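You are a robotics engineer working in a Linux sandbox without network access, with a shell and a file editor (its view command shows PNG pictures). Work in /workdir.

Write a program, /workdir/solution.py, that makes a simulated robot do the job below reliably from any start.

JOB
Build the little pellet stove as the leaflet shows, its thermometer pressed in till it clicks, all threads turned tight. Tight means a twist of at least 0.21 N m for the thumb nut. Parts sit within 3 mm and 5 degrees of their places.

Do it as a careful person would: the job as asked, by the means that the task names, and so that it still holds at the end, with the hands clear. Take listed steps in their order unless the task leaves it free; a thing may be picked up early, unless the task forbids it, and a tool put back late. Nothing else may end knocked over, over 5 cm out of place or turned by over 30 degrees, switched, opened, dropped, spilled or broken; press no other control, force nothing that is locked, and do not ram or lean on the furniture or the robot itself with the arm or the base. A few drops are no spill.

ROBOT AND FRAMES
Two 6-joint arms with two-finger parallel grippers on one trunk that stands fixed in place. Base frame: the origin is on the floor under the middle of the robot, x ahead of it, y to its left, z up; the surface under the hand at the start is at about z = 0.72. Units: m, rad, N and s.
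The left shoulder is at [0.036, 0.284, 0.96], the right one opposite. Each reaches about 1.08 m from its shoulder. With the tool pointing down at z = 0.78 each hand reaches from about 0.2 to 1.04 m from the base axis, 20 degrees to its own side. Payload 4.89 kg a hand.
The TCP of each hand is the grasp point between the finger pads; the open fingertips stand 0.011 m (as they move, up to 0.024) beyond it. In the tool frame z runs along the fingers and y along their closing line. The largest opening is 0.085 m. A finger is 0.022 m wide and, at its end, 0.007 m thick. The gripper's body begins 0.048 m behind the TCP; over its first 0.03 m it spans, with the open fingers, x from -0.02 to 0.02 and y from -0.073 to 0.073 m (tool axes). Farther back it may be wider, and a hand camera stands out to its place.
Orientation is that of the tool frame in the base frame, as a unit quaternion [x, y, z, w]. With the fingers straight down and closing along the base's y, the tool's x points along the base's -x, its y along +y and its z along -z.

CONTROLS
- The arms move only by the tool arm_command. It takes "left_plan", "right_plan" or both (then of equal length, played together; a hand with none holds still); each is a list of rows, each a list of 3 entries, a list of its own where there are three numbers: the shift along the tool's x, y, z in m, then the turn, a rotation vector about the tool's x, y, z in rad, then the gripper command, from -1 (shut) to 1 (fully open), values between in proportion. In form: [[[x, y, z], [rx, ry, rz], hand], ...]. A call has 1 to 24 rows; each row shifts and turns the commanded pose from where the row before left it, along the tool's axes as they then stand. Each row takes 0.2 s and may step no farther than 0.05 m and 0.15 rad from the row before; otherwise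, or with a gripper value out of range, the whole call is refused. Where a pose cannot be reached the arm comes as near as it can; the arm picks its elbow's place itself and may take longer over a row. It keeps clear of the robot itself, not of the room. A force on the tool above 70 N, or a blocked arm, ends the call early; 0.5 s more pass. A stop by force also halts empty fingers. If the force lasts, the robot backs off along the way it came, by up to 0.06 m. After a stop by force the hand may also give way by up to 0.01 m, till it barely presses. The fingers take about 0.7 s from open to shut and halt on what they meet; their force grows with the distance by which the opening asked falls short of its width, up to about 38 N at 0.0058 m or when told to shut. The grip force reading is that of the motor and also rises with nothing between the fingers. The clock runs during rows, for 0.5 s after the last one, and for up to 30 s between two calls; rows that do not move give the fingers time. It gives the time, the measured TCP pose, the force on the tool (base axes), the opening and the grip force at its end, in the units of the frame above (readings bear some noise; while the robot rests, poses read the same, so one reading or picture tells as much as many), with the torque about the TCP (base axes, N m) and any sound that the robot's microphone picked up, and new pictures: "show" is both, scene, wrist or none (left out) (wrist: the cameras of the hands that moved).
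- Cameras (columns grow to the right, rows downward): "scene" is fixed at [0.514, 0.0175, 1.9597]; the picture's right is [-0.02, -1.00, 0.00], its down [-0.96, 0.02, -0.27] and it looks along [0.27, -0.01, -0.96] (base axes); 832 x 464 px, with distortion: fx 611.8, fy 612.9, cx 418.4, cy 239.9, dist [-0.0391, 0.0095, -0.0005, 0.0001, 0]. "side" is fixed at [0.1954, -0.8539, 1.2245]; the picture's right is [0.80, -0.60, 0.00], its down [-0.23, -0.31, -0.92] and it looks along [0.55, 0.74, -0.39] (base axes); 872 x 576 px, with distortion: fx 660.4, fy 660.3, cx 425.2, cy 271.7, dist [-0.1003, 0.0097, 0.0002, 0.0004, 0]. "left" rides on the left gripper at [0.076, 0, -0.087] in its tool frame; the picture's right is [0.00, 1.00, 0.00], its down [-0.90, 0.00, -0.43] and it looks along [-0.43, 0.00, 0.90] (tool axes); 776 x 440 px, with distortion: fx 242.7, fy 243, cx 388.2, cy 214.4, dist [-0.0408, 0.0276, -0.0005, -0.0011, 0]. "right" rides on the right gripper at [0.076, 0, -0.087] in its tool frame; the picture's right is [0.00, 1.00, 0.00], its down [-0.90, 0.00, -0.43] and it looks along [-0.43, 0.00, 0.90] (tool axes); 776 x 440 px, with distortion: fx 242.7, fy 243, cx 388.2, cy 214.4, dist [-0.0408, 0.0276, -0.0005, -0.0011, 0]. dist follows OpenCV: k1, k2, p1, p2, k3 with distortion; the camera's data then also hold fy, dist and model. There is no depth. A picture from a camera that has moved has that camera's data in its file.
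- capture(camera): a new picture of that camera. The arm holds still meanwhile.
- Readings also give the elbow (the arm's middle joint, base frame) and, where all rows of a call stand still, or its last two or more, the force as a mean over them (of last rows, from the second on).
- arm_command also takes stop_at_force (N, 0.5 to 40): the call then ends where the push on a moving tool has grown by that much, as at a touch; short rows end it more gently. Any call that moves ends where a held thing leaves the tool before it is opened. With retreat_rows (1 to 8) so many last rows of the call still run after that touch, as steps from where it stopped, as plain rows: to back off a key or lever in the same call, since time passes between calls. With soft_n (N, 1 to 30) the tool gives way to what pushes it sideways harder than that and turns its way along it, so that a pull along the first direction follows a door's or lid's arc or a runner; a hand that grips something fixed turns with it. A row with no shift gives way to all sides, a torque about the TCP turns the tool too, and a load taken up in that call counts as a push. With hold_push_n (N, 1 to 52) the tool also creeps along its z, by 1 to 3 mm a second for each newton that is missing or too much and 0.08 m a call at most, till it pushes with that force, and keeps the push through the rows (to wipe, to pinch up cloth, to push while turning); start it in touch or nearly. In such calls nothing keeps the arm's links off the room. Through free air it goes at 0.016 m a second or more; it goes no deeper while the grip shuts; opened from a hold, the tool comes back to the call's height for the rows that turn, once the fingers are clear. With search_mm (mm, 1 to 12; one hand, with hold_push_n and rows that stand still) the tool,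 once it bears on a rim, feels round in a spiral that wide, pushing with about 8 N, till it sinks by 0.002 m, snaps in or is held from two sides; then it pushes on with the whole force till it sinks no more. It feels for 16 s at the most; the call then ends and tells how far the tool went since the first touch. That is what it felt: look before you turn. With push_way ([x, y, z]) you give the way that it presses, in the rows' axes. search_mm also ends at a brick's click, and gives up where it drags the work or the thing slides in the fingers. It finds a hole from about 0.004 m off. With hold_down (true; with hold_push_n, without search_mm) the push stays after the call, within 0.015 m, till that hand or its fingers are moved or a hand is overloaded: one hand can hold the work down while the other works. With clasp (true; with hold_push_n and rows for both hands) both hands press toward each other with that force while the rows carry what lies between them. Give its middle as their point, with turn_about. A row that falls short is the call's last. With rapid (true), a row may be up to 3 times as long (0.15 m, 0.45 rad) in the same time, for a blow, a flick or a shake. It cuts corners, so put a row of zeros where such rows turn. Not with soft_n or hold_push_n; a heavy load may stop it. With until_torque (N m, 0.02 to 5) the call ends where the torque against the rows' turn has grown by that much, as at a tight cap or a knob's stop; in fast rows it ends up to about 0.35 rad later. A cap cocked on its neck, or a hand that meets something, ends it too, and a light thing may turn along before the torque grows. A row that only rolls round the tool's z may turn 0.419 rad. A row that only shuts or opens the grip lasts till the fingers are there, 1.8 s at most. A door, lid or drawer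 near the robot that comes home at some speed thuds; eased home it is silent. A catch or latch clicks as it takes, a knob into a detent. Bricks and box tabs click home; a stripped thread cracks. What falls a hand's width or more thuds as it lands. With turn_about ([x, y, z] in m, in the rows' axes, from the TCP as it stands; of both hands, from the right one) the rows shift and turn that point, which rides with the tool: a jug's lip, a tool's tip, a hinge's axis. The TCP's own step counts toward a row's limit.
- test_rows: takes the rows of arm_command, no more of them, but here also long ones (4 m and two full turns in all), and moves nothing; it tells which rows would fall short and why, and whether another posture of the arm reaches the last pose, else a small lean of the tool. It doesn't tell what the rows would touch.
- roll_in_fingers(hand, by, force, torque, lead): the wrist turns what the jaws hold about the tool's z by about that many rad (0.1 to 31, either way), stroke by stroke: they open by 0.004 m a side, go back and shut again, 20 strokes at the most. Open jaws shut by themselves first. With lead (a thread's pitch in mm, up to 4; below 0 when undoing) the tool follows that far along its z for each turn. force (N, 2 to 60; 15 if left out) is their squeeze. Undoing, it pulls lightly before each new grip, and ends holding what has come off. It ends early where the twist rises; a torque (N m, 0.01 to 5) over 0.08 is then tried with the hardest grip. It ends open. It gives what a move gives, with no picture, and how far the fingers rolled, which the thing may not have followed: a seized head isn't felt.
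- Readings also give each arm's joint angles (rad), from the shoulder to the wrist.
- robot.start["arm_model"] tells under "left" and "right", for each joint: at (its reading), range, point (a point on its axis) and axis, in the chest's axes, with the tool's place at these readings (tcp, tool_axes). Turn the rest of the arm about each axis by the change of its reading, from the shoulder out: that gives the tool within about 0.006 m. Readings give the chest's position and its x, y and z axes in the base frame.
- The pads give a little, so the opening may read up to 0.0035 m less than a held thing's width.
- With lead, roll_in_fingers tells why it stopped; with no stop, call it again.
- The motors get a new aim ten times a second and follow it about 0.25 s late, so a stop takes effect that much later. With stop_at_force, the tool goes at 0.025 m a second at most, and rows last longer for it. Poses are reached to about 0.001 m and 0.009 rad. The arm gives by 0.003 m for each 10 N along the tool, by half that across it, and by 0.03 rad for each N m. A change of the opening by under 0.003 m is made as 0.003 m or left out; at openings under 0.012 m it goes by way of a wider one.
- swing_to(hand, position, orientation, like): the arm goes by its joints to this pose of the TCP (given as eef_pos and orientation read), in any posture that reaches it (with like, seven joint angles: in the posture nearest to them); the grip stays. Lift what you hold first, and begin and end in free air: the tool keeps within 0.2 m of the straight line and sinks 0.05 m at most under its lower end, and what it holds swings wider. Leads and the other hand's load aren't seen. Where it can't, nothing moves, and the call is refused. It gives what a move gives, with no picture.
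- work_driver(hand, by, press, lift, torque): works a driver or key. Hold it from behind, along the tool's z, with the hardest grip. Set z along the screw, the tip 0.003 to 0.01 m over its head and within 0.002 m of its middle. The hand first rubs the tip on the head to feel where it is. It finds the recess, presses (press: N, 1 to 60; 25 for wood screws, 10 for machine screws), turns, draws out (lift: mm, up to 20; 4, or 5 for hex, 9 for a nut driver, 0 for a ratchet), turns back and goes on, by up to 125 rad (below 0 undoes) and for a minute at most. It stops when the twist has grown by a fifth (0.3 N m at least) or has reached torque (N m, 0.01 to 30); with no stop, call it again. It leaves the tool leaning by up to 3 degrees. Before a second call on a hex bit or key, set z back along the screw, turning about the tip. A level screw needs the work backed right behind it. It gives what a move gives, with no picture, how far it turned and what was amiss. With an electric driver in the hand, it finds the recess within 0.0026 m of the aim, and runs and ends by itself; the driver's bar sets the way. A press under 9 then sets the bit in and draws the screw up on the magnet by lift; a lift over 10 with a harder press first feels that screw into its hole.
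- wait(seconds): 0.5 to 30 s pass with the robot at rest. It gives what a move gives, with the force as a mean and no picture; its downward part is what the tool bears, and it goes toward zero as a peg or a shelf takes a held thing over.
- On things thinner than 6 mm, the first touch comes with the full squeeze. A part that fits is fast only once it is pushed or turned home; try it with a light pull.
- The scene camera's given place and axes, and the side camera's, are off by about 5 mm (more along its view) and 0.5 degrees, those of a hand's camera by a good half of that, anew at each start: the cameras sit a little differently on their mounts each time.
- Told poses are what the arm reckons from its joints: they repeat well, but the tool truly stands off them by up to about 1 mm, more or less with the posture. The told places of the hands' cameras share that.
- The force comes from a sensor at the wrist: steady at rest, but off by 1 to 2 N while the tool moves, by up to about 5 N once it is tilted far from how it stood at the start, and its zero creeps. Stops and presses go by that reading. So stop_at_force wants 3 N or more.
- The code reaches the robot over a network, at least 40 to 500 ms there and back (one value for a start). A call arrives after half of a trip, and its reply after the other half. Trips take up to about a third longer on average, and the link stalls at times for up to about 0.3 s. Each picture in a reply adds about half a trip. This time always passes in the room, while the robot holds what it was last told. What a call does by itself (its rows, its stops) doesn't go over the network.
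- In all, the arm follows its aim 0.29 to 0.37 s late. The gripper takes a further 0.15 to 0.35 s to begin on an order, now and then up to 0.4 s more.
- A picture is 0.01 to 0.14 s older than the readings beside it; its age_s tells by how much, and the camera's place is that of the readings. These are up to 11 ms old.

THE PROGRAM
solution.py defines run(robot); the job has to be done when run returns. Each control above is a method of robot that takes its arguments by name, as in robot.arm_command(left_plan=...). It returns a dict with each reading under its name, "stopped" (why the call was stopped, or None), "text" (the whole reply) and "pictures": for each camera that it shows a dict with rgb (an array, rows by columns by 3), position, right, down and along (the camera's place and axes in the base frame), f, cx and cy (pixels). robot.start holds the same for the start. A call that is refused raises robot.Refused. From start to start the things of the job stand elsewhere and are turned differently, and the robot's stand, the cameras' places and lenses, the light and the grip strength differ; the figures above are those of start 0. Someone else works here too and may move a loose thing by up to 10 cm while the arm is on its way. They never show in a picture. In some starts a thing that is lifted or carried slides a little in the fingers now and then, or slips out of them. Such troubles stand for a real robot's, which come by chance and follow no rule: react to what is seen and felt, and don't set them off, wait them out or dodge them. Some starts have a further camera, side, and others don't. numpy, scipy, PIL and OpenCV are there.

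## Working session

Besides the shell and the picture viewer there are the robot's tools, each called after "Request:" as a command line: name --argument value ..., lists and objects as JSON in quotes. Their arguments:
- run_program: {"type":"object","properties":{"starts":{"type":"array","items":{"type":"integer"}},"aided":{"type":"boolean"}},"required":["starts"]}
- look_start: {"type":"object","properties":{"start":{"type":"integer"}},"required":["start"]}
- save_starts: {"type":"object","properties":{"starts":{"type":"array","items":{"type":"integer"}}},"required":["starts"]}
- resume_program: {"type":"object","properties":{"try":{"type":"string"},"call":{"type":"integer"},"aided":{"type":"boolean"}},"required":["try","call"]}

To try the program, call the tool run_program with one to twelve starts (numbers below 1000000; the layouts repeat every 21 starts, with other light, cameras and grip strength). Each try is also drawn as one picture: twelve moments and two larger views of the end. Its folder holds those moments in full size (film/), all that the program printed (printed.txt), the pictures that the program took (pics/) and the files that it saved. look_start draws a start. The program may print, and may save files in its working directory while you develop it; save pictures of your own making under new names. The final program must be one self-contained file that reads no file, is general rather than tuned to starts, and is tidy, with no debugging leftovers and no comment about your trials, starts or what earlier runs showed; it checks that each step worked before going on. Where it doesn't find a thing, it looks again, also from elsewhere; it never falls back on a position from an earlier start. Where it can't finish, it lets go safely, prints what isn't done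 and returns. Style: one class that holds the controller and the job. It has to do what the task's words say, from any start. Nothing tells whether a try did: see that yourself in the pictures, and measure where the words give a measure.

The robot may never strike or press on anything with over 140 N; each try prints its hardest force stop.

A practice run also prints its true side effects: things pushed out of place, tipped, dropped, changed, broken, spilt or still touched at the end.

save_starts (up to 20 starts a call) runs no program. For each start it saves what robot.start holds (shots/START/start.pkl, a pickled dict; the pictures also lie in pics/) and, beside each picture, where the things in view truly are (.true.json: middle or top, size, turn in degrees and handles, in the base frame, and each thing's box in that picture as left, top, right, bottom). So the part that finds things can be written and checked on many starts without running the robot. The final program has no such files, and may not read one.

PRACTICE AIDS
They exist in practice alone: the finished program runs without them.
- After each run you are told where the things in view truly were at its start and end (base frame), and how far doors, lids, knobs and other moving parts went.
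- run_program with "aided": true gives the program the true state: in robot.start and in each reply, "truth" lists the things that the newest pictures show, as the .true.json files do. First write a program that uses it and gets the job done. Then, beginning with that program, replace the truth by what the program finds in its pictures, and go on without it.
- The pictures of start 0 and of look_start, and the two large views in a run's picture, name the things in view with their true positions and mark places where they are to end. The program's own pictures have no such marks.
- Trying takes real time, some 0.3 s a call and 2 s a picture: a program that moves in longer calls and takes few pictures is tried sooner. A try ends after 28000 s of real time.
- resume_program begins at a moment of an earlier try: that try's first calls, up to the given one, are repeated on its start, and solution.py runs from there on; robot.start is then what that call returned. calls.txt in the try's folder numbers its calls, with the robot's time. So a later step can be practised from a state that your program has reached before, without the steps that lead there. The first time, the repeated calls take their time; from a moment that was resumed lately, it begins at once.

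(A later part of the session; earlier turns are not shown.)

```bash
cd /workdir; cat src/a_geometry.py src/b_models.py
```

```text
"""Builds the little pellet stove: finds the parts by fitting solid models to pictures, then seats them by feel."""
from functools import cache, partial
from itertools import islice, product
from types import SimpleNamespace as Record

import cv2
import numpy as np
from scipy.spatial.transform import Rotation

X, Y, Z = np.eye(3)
MM = 0.001
TABLE = 0.72


# ---------------------------------------------------------------- frames

def frame(place=(0, 0, 0), turn=(0, 0, 0)):
    """The 4 x 4 pose with this origin and rotation vector."""
    pose = np.eye(4)
    pose[:3, :3] = cv2.Rodrigues(np.array(turn, float))[0]
    pose[:3, 3] = place
    return pose


def flat(x, y, yaw=0.0, z=TABLE):
    return frame((x, y, z), Z * yaw)


def inverse(pose):
    return np.linalg.inv(pose)


def carry(pose, points):
    return np.asarray(points, float) @ pose[:3, :3].T + pose[:3, 3]


def ground_of(pose):
    """The level pose on the table under this one."""
    return flat(*pose[:2, 3], yaw_of(pose))


def shifted(pose, by):
    return frame(by) @ pose


def turn_of(pose):
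    return Rotation.from_matrix(pose[:3, :3]).as_rotvec()


def yaw_of(pose):
    return np.arctan2(pose[1, 0] - pose[0, 1], pose[0, 0] + pose[1, 1])


def lean_of(pose):
    return np.arccos(min(1.0, abs(pose[2, 2])))


def tilt_of(pose):
    return np.arccos(np.clip(pose[2, 2], -1, 1))


def size(vector):
    return np.linalg.norm(vector, axis=-1)


def unit(vector):
    return vector / np.maximum(size(vector), 1e-12)[..., None]


def direction(angle):
    return np.array([np.cos(angle), np.sin(angle)])


def apart(a, b):
    """The distance between two poses, seen from above."""
    return size(a[:2, 3] - b[:2, 3])


def angle_between(a, b):
    return np.arccos(np.clip((np.sum(a[:3, :3] * b[:3, :3]) - 1) / 2, -1, 1))


def among(thing, things):
    return any(thing is other for other in things)


def between(a, b, share):
    """The pose this share of the way from a to b."""
    pose = a @ frame(turn=turn_of(inverse(a) @ b) * share)
    pose[:3, 3] = a[:3, 3] + (b[:3, 3] - a[:3, 3]) * share
    return pose


# ---------------------------------------------------------------- solids (their measures are given in mm)

def prism(outline, axis, low, high, paint):
    """A convex outline (in the other two axes, in their order) drawn out along an axis."""
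    outline, low, high = np.array(outline) * MM, low * MM, high * MM
    ends = [np.insert(outline, axis, level, axis=1) for level in (low, high)]
    along = np.eye(3)[axis]
    normals = unit(np.cross(np.roll(ends[0], -1, 0) - ends[0], along))
    normals *= np.sign(np.sum(normals * (ends[0] - ends[0].mean(0)), 1))[:, None]
    planes = np.vstack([np.c_[normals, np.sum(normals * ends[0], 1)], [*-along, -low], [*along, high]])
    edges = [np.stack(pair, 1) for pair in (ends, *((end, np.roll(end, 1, 0)) for end in ends))]
    return Record(planes=planes, edges=np.vstack(edges), paint=paint)


def box(xs, ys, zs, paint):
    return prism([(xs[0], ys[0]), (xs[1], ys[0]), (xs[1], ys[1]), (xs[0], ys[1])], 2, *zs, paint)


def fence(xs, ys, zs, wall, paint):
    """Four walls around an inner rectangle."""
    wide = ys[0] - wall, ys[1] + wall
    return [box((xs[0] - wall, xs[0]), wide, zs, paint), box((xs[1], xs[1] + wall), wide, zs, paint),
            box(xs, (wide[0], ys[0]), zs, paint), box(xs, (ys[1], wide[1]), zs, paint)]


def tube(radius, zs, paint, bore=0.0, at=(0, 0)):
    return Record(radius=radius * MM, bore=bore * MM, zs=np.array(zs) * MM, at=np.array(at) * MM, paint=paint)


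def moved(solid, by):
    """The solid shifted by a vector (m)."""
    if hasattr(solid, 'bore'):
        return Record(radius=solid.radius, bore=solid.bore, zs=solid.zs + by[2], at=solid.at + by[:2], paint=solid.paint)
    normals = solid.planes[:, :3]
    return Record(planes=np.c_[normals, solid.planes[:, 3] + normals @ by], edges=solid.edges + by, paint=solid.paint)


def model(solids, spacing):
    """A rigid thing made of prisms and upright tubes, with points along all its edges."""
    spacing *= MM
    prisms = [s for s in solids if hasattr(s, 'planes')]
    tubes = [s for s in solids if hasattr(s, 'bore')]
    points, tangents = [], []
    for a, b in (edge for s in prisms for edge in s.edges):
        count = max(1, round(size(b - a) / spacing))
        points.append(a + np.outer((np.arange(count) + 0.5) / count, b - a))
        tangents.append(np.tile(unit(b - a), (count, 1)))
    for s in tubes:
        for radius in filter(None, (s.radius, s.bore)):
            angles = np.linspace(0, 2 * np.pi, max(16, round(2 * np.pi * radius / spacing)), endpoint=False)
            ring = np.c_[np.cos(angles), np.sin(angles), 0 * angles]
            points += [radius * ring + (*s.at, z) for z in s.zs]
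            tangents += [np.cross(Z, ring)] * 2
    most = max((len(s.planes) for s in prisms), default=1)
    planes = np.array([np.resize(s.planes, (most, 4)) for s in prisms]).reshape(-1, most, 4)
    points = np.vstack(points)
    return Record(solids=solids, planes=planes, tubes=tubes, paints=np.array([s.paint for s in prisms + tubes]),
                  points=points, tangents=np.vstack(tangents), spacing=spacing, low=points.min(0), high=points.max(0))


def trace(shape, eye, rays):
    """For each ray the depth, normal and paint of the first surface that it meets."""
    depths, normals = [], []
    if len(shape.planes):
        slope = np.einsum('spk,nk->snp', shape.planes[..., :3], rays)
        slope[abs(slope) < 1e-9] = 1e-9
        cuts = (shape.planes[..., 3] - shape.planes[..., :3] @ eye)[:, None] / slope
        entries = np.where(slope < 0, cuts, -np.inf)
        entry = entries.max(2)
        hit = (entry < np.where(slope > 0, cuts, np.inf).min(2)) & (entry > 0)
        depths += list(np.where(hit, entry, np.inf))
        normals += [planes[face, :3] for planes, face in zip(shape.planes, entries.argmax(2))]
    climb = np.where(abs(rays[:, 2]) < 1e-9, 1e-9, rays[:, 2])
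    square = np.sum(rays[:, :2] ** 2, 1) + 1e-12
    for s in shape.tubes:
        off = eye[:2] - s.at
        middle = -(rays[:, :2] @ off) / square
        outer, inner = (middle ** 2 - (off @ off - r * r) / square for r in (s.radius, s.bore))
        half, hollow = np.sqrt(outer.clip(0)), np.sqrt(inner.clip(0))
        first, last = np.sort([(z - eye[2]) / climb for z in s.zs], 0)
        entry = np.maximum(first, middle - half)
        inside = abs(entry - middle) < hollow
        entry = np.where(inside, middle + hollow, entry)
        depths.append(np.where((entry < np.minimum(last, middle + half)) & (entry > 0), entry, np.inf))
        side = unit(np.c_[off + rays[:, :2] * entry[:, None], 0 * entry]) * np.where(inside, -1, 1)[:, None]
        normals.append(np.where((entry == first)[:, None], -np.sign(climb)[:, None] * Z, side))
    nearest, each = np.argmin(depths, 0), np.arange(len(rays))
    return np.array(depths)[nearest, each], np.array(normals)[nearest, each], shape.paints[nearest]


def distance(shape, points):
    """How far each point is from the model (a little short near corners, below zero inside)."""
    gaps = [np.full(len(points), np.inf)]
    if len(shape.planes):
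        gaps.append((shape.planes[..., :3] @ points.T - shape.planes[..., 3:]).max(1).min(0))
    for s in shape.tubes:
        radial = size(points[:, :2] - s.at)
        gaps.append(np.max([radial - s.radius, s.bore - radial if s.bore else radial - s.radius,
                            s.zs[0] - points[:, 2], points[:, 2] - s.zs[1]], 0))
    return np.min(gaps, 0)


def lowest(shape, pose):
    return carry(pose, shape.points)[:, 2].min()


def middle_of(shape, pose):
    return carry(pose, (shape.low + shape.high) / 2)


def on_table(shape, pose):
    return min(lowest(shape, pose), pose[2, 3]) < TABLE + 0.003


def footprint(shape, poses, margin):
    """The convex outline on the table that holds the model in all these poses, with a margin round it."""
    points = np.vstack([carry(pose, shape.points)[:, :2] for pose in poses])
    ring = margin * direction(np.arange(8) * np.pi / 4).T
    return cv2.convexHull((cv2.convexHull(points.astype(np.float32)) + ring).reshape(-1, 2).astype(np.float32))


def overlap(a, b):
    """The area that two footprints share."""
    return cv2.intersectConvexConvex(a / MM, b / MM)[0] * MM * MM


def outline_points(shape, eye):
    """The model's edge points and their tangents, with the tubes' outlines as seen from the eye."""
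    points, tangents = [shape.points], [shape.tangents]
    for s in shape.tubes:
        way = eye[:2] - s.at
        count = int((s.zs[1] - s.zs[0]) / shape.spacing * 1.5)
        if size(way) > s.radius and count:
            spread = np.arccos(s.radius / size(way))
            levels = np.interp(np.arange(count) + 0.5, (0, count), s.zs)
            for angle in np.arctan2(way[1], way[0]) + np.array([-spread, spread]):
                foot = s.at + s.radius * direction(angle)
                points.append(np.c_[np.tile(foot, (count, 1)), levels])
                tangents.append(np.tile(Z, (count, 1)))
    return np.vstack(points), np.vstack(tangents)


# ---------------------------------------------------------------- the parts

IRON, BLACK, STEEL, RED, WOOD, CLAY, BRASS, GREEN, WHITE, SHEET, DARK_WOOD, SHADOW = range(12)
TONES = np.array([-0.7, -1.8, np.nan, np.nan, np.nan, 0.7, np.nan, np.nan, 0.8, np.nan, np.nan, np.nan])
# For each paint its redness, blueness and brightness against the table's (as logarithms), then their spreads.
COLOURS = np.array([(0.0, 0.01, -0.6, 0.08, 0.06, 0.25), (0.2, 0.0, -1.2, 0.4, 0.15, 0.5),
                    (-0.04, 0.02, -0.05, 0.08, 0.06, 0.3), (0.63, -0.08, -0.25, 0.2, 0.1, 0.3),
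                    (0.19, -0.27, -0.1, 0.08, 0.09, 0.22), (0.12, -0.27, 0.35, 0.07, 0.07, 0.2),
                    (0.18, -0.7, -0.15, 0.09, 0.2, 0.3), (-0.28, -0.12, -0.3, 0.16, 0.08, 0.3),
                    (0.02, -0.05, 0.47, 0.07, 0.07, 0.17), (0.07, -0.09, -0.2, 0.09, 0.1, 0.25),
                    (0.25, -0.32, -0.55, 0.12, 0.14, 0.35), (-0.16, -0.05, -0.75, 0.13, 0.07, 0.35)])
FAINT = 0.025


def mirrored(make):
    """The solids that make gives for the left side (1) and for the right side (-1)."""
    return make(1) + make(-1)


BASE = [box((-147, 142.5), (-115, 115), (19, 30), IRON), box((58.1, 62.2), (-91, 91), (30, 30.2), BLACK),
        box((62.2, 66), (-95, 95), (30, 44), IRON), *fence((-128.2, 54.1), (-102, 102), (30, 44), 4, IRON),
        *fence((71.3, 130.5), (-66.6, 66.6), (30, 38), 3, IRON),
        *mirrored(lambda s: [box((58.1, 62.2), (s * 91, s * 95), (30, 44), IRON),
                             box((-17.6, 17.6), (s * 115, s * 152), (19, 28.5), IRON),
                             tube(8, (28.5, 79), IRON, at=(0, s * 140)), tube(4, (79, 98), STEEL, at=(0, s * 140)),
                             box((-146.4, -143.5), (s * 82, s * 113), (30, 55.6), IRON),
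                             box((-139, -135.8), (s * 82, s * 113), (30, 55.6), IRON),
                             box((-143.5, -139), (s * 109.5, s * 113), (30, 55.6), IRON)])]
HOOD = [prism([(-110.5, 0), (110.5, 0), (110.5, 55), (70, 100), (-70, 100), (-110.5, 55)], 0, -134, 141, RED),
        box((-23, 47), (-8.7, 8.7), (116, 131.5), WOOD), tube(22, (100, 100.2), BLACK, at=(101, 0)),
        tube(28, (100, 114.5), STEEL, 24, (-91, 0)), tube(8, (100, 107), STEEL, 3, (-29, -46)),
        *mirrored(lambda s: [box((-14, 14), (s * 110.5, s * 152.5), (50, 55), RED),
                             tube(4.7, (55, 55.2), STEEL, at=(0, s * 140))])]
GRATE = [box((-25.2, 25.2), (-62.1, 62.1), (0, 3.8), IRON), *fence((-25.2, 25.2), (-62.1, 62.1), (0, 35.4), 2.5, IRON),
         *(box((-18, 18), (y - 3, y + 3), (3.8, 3.9), BLACK) for y in np.linspace(-50, 50, 8))]
RACK = [box((-45, 45), (-70, 70), (0, 6), DARK_WOOD),
        *mirrored(lambda s: [box((s * a, s * b), (-70, 70), (6, 24), DARK_WOOD) for a, b in ((20, 29), (33, 42))])]


def guard(x=0, z=0):
    return [box((x - 1.5, x + 1.5), (-90, 90), (z, z + 52), SHEET)]


def front(x=0, z=0):
    outline = np.add([(-108, 0), (108, 0), (108, 55), (68, 100), (-68, 100), (-108, 55)], (0, z))
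    return [prism(outline, 0, x - 1.5, x + 1.5, SHEET), box((x - 17, x - 1.5), (-24.5, 24.5), (z + 74, z + 94), WOOD)]


SHAPES = {name: model(solids, spacing) for name, solids, spacing in (
    ('base', BASE, 5), ('hood', HOOD, 4), ('rack', RACK, 4), ('full rack', RACK + guard(-34, 6) + front(26, 6), 4),
    ('stand', [box((-20, 20), (-20, 20), (0, 6), WOOD), tube(9, (6, 32), WOOD, 3.3)], 3),
    ('brick', [box((-90, 90), (-25, 25), (0, 22), CLAY)], 4),
    ('guard', guard(), 3), ('front', front(), 3),
    ('grate', GRATE, 4),
    ('nut', [tube(8, (0, 4), BRASS, 4.5), tube(14, (4, 15), BRASS, 4.5)], 2),
    ('thermometer', [tube(2.5, (0, 25), STEEL), tube(17, (25, 36.8), STEEL), tube(15.4, (36.8, 37), WHITE),
                     tube(1.4, (37, 37.2), BLACK)], 2),
    ('hopper', [tube(21.2, (0, 12), STEEL, 18), tube(27.9, (12, 15), STEEL, 24.8), tube(27.9, (15, 57.3), GREEN, 24.8),
                tube(24.8, (12, 15), SHADOW, 18), tube(24.8, (15, 57.2), SHADOW, 24.75)], 3),
    ('lid', [tube(24, (0, 8), STEEL), tube(27.8, (8, 10.8), STEEL), tube(9.4, (10.8, 26), WOOD)], 3),
    ('chimney', [tube(23, (0, 100), STEEL, 20)], 3),
    ('cowl', [tube(18.4, (0, 11.7), IRON), tube(24, (11.7, 14.7), IRON), tube(23.9, (14.7, 14.9), BLACK),
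              tube(27, (25.1, 34), IRON)], 3))}
ROUND = 'nut', 'thermometer', 'hopper', 'lid', 'chimney', 'cowl'
LIKE_SIDES = {'brick': 2, 'guard': 2, 'grate': 2, 'rack': 2, 'stand': 4, **dict.fromkeys(ROUND, 24)}
NEEDLE = np.radians(135)
PLATE_PLACES = {'guard': frame((-0.0315, 0, 0.006), Y * -0.055), 'front': frame((0.0305, 0, 0.0055), Y * -0.065)}


def rests(name, *tilts, axis=Y):
    """The poses in which a part lies over the origin when it is tipped by these angles (degrees)."""
    shape, poses = SHAPES[name], [frame(turn=axis * np.radians(tilt)) for tilt in tilts]
    return [shifted(pose, -middle_of(shape, pose) * (1, 1, 0) - Z * lowest(shape, pose)) if tilt else pose
            for tilt, pose in zip(tilts, poses)]


# How the parts may come to lie when they fall; plates may also lean on something.
FALLS = {'brick': rests('brick', 0, 25, 90, axis=X), 'guard': rests('guard', -90, -60, -30),
         'grate': rests('grate', 0, 90, 180) + rests('grate', 90, axis=X), 'nut': rests('nut', 0, 90, 180),
         'thermometer': rests('thermometer', 0, 60, 90, 180), 'front': rests('front', 90, -78.2, 55, -55, 25, -25),
         'hopper': rests('hopper', 0, 90, 180), 'lid': rests('lid', 0, 140, 180), 'chimney': rests('chimney', 0, 90),
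         'cowl': rests('cowl', 0, 77.5, 90, 158)}
# How they are set down, the best first. Where a part can't stay so, it tips over the right way.
STAGES = {'brick': rests('brick', 0, 55, 90, axis=X), 'guard': rests('guard', -60), 'hood': rests('hood', 0),
          'grate': rests('grate', 0, 90) + rests('grate', 90, 180, axis=X), 'nut': rests('nut', 0, 90, 180),
          'thermometer': rests('thermometer', 60, 90, 180), 'front': rests('front', 90, -78.2, -60),
          'hopper': rests('hopper', 0, 90, 180), 'lid': rests('lid', 0, 45, 70, 140), 'chimney': rests('chimney', 0, 90),
          'cowl': rests('cowl', 0, 25, 77.5, 158)}
GUARD_PROP = frame((-0.098, 0, 0.055), Y * -1.5)  # on the bricks and the front's posts, its top edge juts out


def has_fallen(pose):
    return tilt_of(pose) > 0.5


# The table's top, and what stands round it: the house wall and its door frame, the railing, the leaflet, the next table.
TABLE_HALF = 0.41, 0.6
TOP = model([box((-410, 410), (-600, 600), (-1, 0), SHEET)], 15)
ROOM = model([box((-410, 410), (-600, 600), (-60, 0), SHEET), box((-2000, 1000), (600, 900), (-720, 1500), WHITE),
              box((-620, -400), (570, 700), (-720, 1500), WHITE), box((420, 600), (-2000, 700), (-720, 330), WOOD),
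              prism([(185, 0), (335, 285), (420, 285), (420, 0)], 1, -1500, -110, WHITE),
              box((-410, 410), (-1500, -630), (-60, 90), GREEN)], 500)
```

```bash
cd /workdir; cat src/c_arm.py src/c_steps.py
```

```text
# ---------------------------------------------------------------- the arms

SIDES = {'left': 1, 'right': -1}
UPPER_ARM, FOREARM, WRIST_ASIDE, WRIST_AHEAD, TOOL_LENGTH = 0.425, 0.392, 0.134, 0.1, 0.2421
WIDEST = 0.085
DOWN = frame(turn=Y * np.pi)
LENS = np.array([0.076, 0, -0.087])
HAND_BALLS = np.array([(0.084, 0, -0.1, 0.026), (0.05, 0, -0.118, 0.02), (0, 0, -0.11, 0.044), (0, 0, -0.15, 0.048),
                       (0, 0, -0.195, 0.054), (0, 0, -0.242, 0.062), (0, 0, -0.27, 0.056)])


def shoulder(hand):
    return np.array([0.06, 0.42 * SIDES[hand], 0.96])


def bearing(hand, point):
    """The direction and the distance of a point from the arm's first axis."""
    way = point[:2] - shoulder(hand)[:2]
    return np.arctan2(way[1], way[0]), size(way)


def posture(hand, pose):
    """How the arm stands with its tool in this pose, and how awkward that is; None if it can't get there."""
    x, y, z = pose[:3, :3].T
    wrist = pose[:3, 3] - TOOL_LENGTH * z
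    heading, radius = bearing(hand, wrist)
    if radius < 0.22:
        return None
    swing = heading + SIDES[hand] * np.arcsin(WRIST_ASIDE / radius)
    out, aside = np.array([np.cos(swing), np.sin(swing), 0]), np.array([-np.sin(swing), np.cos(swing), 0])
    ahead = unit(Z * (z @ out) - out * z[2])
    cuff = wrist - WRIST_AHEAD * ahead + SIDES[hand] * WRIST_ASIDE * aside
    far, high = (cuff - shoulder(hand)) @ out, cuff[2] - shoulder(hand)[2]
    bend = (far ** 2 + high ** 2 - UPPER_ARM ** 2 - FOREARM ** 2) / (2 * UPPER_ARM * FOREARM)
    roll = np.arctan2(-y @ ahead, -x @ ahead)
    if not -0.93 < bend < 0.98 or abs(roll) > 2.95 or abs(z @ aside) > 0.88:
        return None
    elbow = np.arccos(bend)
    lift = np.arctan2(far, high) - np.arctan2(FOREARM * np.sin(elbow), UPPER_ARM + FOREARM * bend)
    return Record(knee=shoulder(hand) + UPPER_ARM * (out * np.sin(lift) + Z * np.cos(lift)), cuff=cuff, wrist=wrist,
                  ahead=ahead, inward=-SIDES[hand] * aside, roll=roll, elbow=elbow,
                  strain=0.05 * abs(roll) + max(0, abs(roll) - 2.6) + 1.5 * max(0, 0.55 - elbow))


def arm_balls(hand, pose):
    """Balls (x, y, z, radius) that cover the arm and the hand's camera; None if the pose is out of reach."""
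    arm = posture(hand, pose)
    if arm is None:
        return None
    links = ((shoulder(hand) + 0.138 * arm.inward, arm.knee + 0.138 * arm.inward, 7, 0.075),
             (arm.knee, arm.cuff, 8, 0.06), (arm.cuff - 0.012 * arm.inward, arm.cuff + 0.134 * arm.inward, 4, 0.06),
             (arm.wrist - 0.125 * arm.ahead, arm.wrist - 0.05 * arm.ahead, 2, 0.06))
    return np.vstack([np.c_[np.linspace(a, b, count), np.full(count, radius)] for a, b, count, radius in links]
                     + [np.c_[carry(pose, HAND_BALLS[:, :3]), HAND_BALLS[:, 3]]])


def drawn_in(hand, pose):
    """The pose itself, or the nearest one toward the arm's first axis that the arm reaches."""
    way = unit((shoulder(hand) - pose[:3, 3]) * (1, 1, 0))
    for step in np.arange(0, min(0.3, bearing(hand, pose[:3, 3])[1] - 0.7), 0.005):
        if posture(hand, shifted(pose, way * step)):
            return shifted(pose, way * step)
    return pose


def line(a, b):
    """Poses along the straight way from a to b."""
    count = int(max(size(a[:3, 3] - b[:3, 3]) / 0.015, angle_between(a, b) / 0.1)) + 2
    return [between(a, b, share) for share in np.linspace(0, 1, count)]


def arc(hand, a, b, laps, bulge):
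    """Poses from a to b round the arm's first axis, bulging aside; the tool turns about the upright, so its load stays level."""
    yaw = yaw_of(b @ inverse(a)) + 2 * np.pi * laps
    tilt = turn_of(inverse(frame(turn=Z * yaw) @ a) @ b)
    ends = np.array([bearing(hand, pose[:3, 3]) for pose in (a, b)])
    poses = []
    for share in np.linspace(0, 1, int(max((apart(a, b) + size(bulge)) / 0.02, np.hypot(yaw, size(tilt)) / 0.1)) + 2):
        heading, radius = ends[0] + (ends[1] - ends[0]) * share
        pose = frame(turn=Z * yaw * share) @ a @ frame(turn=tilt * share)
        pose[:2, 3] = shoulder(hand)[:2] + radius * direction(heading) + bulge * np.sin(np.pi * share)
        poses.append(pose)
    return poses


def relief(scenery, margin):
    """A function that tells how high these things stand within the margin round any points."""
    def cells(points):
        return tuple(np.rint(points[..., axis] / 0.005 + 300).astype(int).clip(0, 599) for axis in (0, 1))

    heights = np.full((600, 600), TABLE, np.float32)
    for shape, pose in scenery:
        points = carry(pose, np.vstack([shape.points, facing_surface(shape, pose, pose[:3, 3] + 9 * Z)[0]]))
        np.maximum.at(heights, cells(points), points[:, 2])
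    heights = cv2.dilate(heights, cv2.getStructuringElement(cv2.MORPH_ELLIPSE, (2 * round(margin / 0.005) + 1,) * 2))
    return lambda points: heights[cells(points)]


def rows_along(poses, step, grip):
    """Rows that lead along the poses in steps of this length at most, easing in and out."""
    spans = [max(size(a[:3, 3] - b[:3, 3]) / step, angle_between(a, b) / min(0.14, 0.02 + 3 * step), 1e-9)
             for a, b in zip(poses, poses[1:])]
    count = int(sum(spans)) + 3
    weights = np.cumsum([0] + [min(k + 1, count - k, 3) for k in range(count)])
    places = np.interp(weights / weights[-1] * sum(spans), np.cumsum([0] + spans), np.arange(len(poses)))
    stops = [between(poses[k], poses[k + 1], place - k)
             for place, k in zip(places, np.minimum(places.astype(int), len(spans) - 1))]
    moves = [inverse(a) @ b for a, b in zip(stops, stops[1:])]
    return [[move[:3, 3].tolist(), turn_of(move).tolist(), grip] for move in moves]


def fingertip(opening):
    """How far the fingertips stand beyond the TCP."""
    return np.sqrt(0.0575 ** 2 - (opening / 2 - 0.0057) ** 2) - 0.033


@cache
def gripper(opening):
    """The gripper's model in the tool's frame."""
    pad, tip = opening / 2 / MM, fingertip(opening) / MM
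    finger = np.array([(0, 0), (7, 0), (17, -28), (33, -50), (0, -50)]) + (pad, tip)
    links = [(pad + 14, tip - 42), (pad + 34, tip - 48), (70, -78), (45, -92), (4, -78), (pad, tip - 46)]
    return model([tube(44, (-250, -80), BLACK), box((-20, 20), (-40, 40), (-80, -48), BLACK),
                  *mirrored(lambda s: [prism(np.multiply(outline, (s, 1)), 0, -half, half, BLACK)
                                       for outline, half in ((finger, 11.5), (links, 20))])], 8)


def hold(point, across, width, beyond, floor=-999, cost=0.0, up=Z, leans=(0, 60), skews=(0,), room=2.0):
    """A way to take a part (mm, degrees).

    The pads close along across, meet it at the point and reach so far beyond, but not below the floor. The hand comes
    from up, or leans from there about that line. Round a plate's edge the fingers may stand askew, and the plate then
    turns to them. They need so much room to other things.
    """
    pose = frame(np.array(point) * MM)
    pose[:3, :3] = np.c_[np.cross(across, up), across, up]
    return Record(pose=pose, width=width * MM, beyond=beyond * MM, floor=floor * MM, cost=cost, room=room * MM,
                  leans=[np.radians(lean) for lean in np.arange(-172.5, 181, 7.5) if leans[0] <= abs(lean) <= leans[1]],
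                  skews=np.radians(skews))


def all_round(level, *measures, **options):
    return [hold((0, 0, level), np.append(direction(heading), 0), *measures, **options)
            for heading in np.radians(np.arange(0, 180, 15))]


HOLDS = {
    'base': [hold((-130.2, 0, 38), X, 4, 5)],
    'brick': [hold((0, 0, 17), Y, 50, 5, 11), hold((0, 0, 21), Y, 50, 5, 15.5, cost=3, leans=(0, 15), room=1)],
    'guard': [hold((0, y, 44), X, 3, 8, cost=abs(y) / 400) for y in (0, -25, 25, -50, 50, -70, 70)],
    'grate': mirrored(lambda s: [hold((s * 26.5, 0, 28), X, 3, 8), hold((0, s * 63.5, 28), Y, 3, 8, cost=0.15)]),
    'hood': [hold((12, 0, 124), Y, 17.4, 9), hold((12, 0, 124), X, 70, 9, cost=0.3)],
    'nut': all_round(10, 28, 6, 3, leans=(0, 15)) + all_round(14, 28, 6, 1.5, leans=(20, 60)),
    'thermometer': all_round(31, 34, 5, 21),
    'front': [hold((-14.5, 0, 84), Y, 49, 9)],
    'hopper': all_round(45, 56, 10),
    'lid': all_round(20, 19, 6),
    'chimney': all_round(85, 46, 12),
    'cowl': all_round(30, 54, 7)}
SKEWS = 12, -12, 19, -19, 26, -26, 33, -33
FALLEN_HOLDS = {
    'brick': mirrored(lambda s: [hold((0, s * 17, 11), Z, 22, 6, up=s * Y, leans=(0, 30))]),
    'guard': [*(hold((0, y, 26), Z, 52, 1.1, cost=abs(y) / 400, up=X, leans=(0, 0), room=0.2) for y in (0, -35, 35, -70, 70)),
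              *(hold((0, y, 46), X, 3, 6, cost=abs(y) / 400, leans=(0, 15), skews=SKEWS) for y in (0, -40, 40))],
    'grate': mirrored(lambda s: [hold((0, s * 42, 18), X, 55.4, 6, cost=0.3, leans=(0, 180)),
                                 hold((0, s * 42, 17.7), Z, 35.4, 6, cost=0.4, up=s * Y, leans=(30, 90))]),
    'nut': all_round(9.5, 28, 7, leans=(75, 105)) + all_round(1, 28, 6, leans=(120, 150)) + all_round(5, 28, 6, leans=(165, 180)),
    'thermometer': all_round(31, 34, 7, leans=(65, 105)) + all_round(22, 34, 8, leans=(120, 180)),
    'front': [hold((-14.5, 0, 84), Y, 49, 11, up=-X, leans=(0, 45)),
              *(hold((0, y, 94), X, 3, 6, leans=(0, 30), skews=SKEWS) for y in (-40, 40))],
    'hopper': all_round(34, 56, 9, leans=(75, 105)) + all_round(22, 56, 9, leans=(120, 180)),
    'lid': all_round(9.4, 55.6, 6, leans=(60, 180)),
    'chimney': all_round(50, 46, 9, leans=(60, 120), cost=0.1),
    'cowl': all_round(30, 54, 7, leans=(65, 105)) + all_round(-1, 36.8, 6, leans=(110, 180))}
STEEPEST = 1.08


@cache
def grasps(name, fallen):
    """The grasps of a part, each with the tool's pose in the part's frame as the fingers go in and once they have shut."""
    found = []
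    for way, flip in product(HOLDS[name] + FALLEN_HOLDS.get(name, []) * fallen, (0, np.pi)):
        for lean in way.leans:
            pads = way.pose @ frame(turn=Z * flip) @ frame(turn=Y * lean) @ DOWN
            reach = frame(Z * (way.beyond - fingertip(way.width)))
            fingers = gripper(way.width + 0.005).points
            for back, up in sorted(product(np.arange(0, way.beyond, MM), np.arange(7) * MM), key=lambda s: s[0] + 0.9 * s[1]):
                clear = shifted(pads, way.pose[:3, 2] * up) @ frame(Z * -back)
                points = carry(clear @ reach, fingers)
                if points[:, 2].min() > way.floor and distance(SHAPES[name], points).min() > 0.001:
                    found += [Record(pose=clear @ frame(turn=X * skew) @ reach, held=clear @ reach, width=way.width,
                                     skew=abs(skew), room=way.room, cost=way.cost + 3.5 * abs(skew)) for skew in way.skews]
                    break
    return found


# ---------------------------------------------------------------- the leaflet

def seat(name, place, depth, on='base', above=None, narrows=None, drop=0, catch=0, push=10, snug=(0, 0, 0)):
    """A step of the leaflet, in mm and N.

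    The part has its place on the base, goes in so deep into what it sits on, and is past all rims below the height
    narrows. It is let go short of its place where the fingers have no room (drop), or where it meets a thread or a clip
    (catch). It takes this push at most. Some parts are set snug against one side, and a plate leans on that side.
    """
    return Record(name=name, place=frame(np.array(place) * MM), depth=depth * MM, on=on, push=push, snug=np.array(snug),
                  above=(above or depth + 25) * MM, narrows=(narrows or depth - 3) * MM, drop=drop * MM,
                  short=(drop + catch) * MM, lean=frame(turn=0.04 * np.cross(Z, snug) * (name in PLATE_PLACES)),
                  most_lean=0.0 if name == 'nut' else STEEPEST)


STEPS = [seat('brick', (-37.05, 76.2, 30), 14, drop=3, snug=Y), seat('brick', (-37.05, -76.2, 30), 14, drop=3, snug=-Y),
         seat('brick', (-37.05, 25.5, 30), 22, narrows=11, drop=10, snug=Y), seat('brick', (-37.05, -25, 30), 22, narrows=11, drop=10),
         seat('guard', (60.15, 0, 30), 14, snug=-X), seat('grate', (100.9, 0, 30), 8),
         seat('hood', (0.3, 0, 30), 26, above=85, narrows=12),
         *(seat('nut', (0, y, 85), 13, 'hood', catch=7.5) for y in (140, -140)),
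         seat('thermometer', (-29, -46, 114.5), 22.5, 'hood', catch=7.5, push=18),
         seat('front', (-141.2, 0, 30), 26),
         seat('hopper', (101, 0, 118), 12, 'hood'), seat('lid', (101, 0, 167.3), 8, 'hopper'),
         seat('chimney', (-91, 0, 130), 14.5, 'hood', push=25), seat('cowl', (-91, 0, 218), 12, 'chimney')]
FALLEN_FRONT = seat('front', (-141.2, 0, 30), 26, drop=14)  # held by its top edge, which comes level with the hood's top
STOW_THERMOMETER = seat('thermometer', (0, 0, 8.4), 23.6, 'stand')
PLACES = {'base': np.eye(4), 'stand': np.eye(4), **{step.name: step.place for step in STEPS}}
BULKY = 'hood', 'front'  # in the hand, these hide the stove from its camera
NUT_TORQUE, NUT_PITCH = 0.3, 1.25
BACK, LIFT, RELEASE = 0.07, 0.025, 0.009
```

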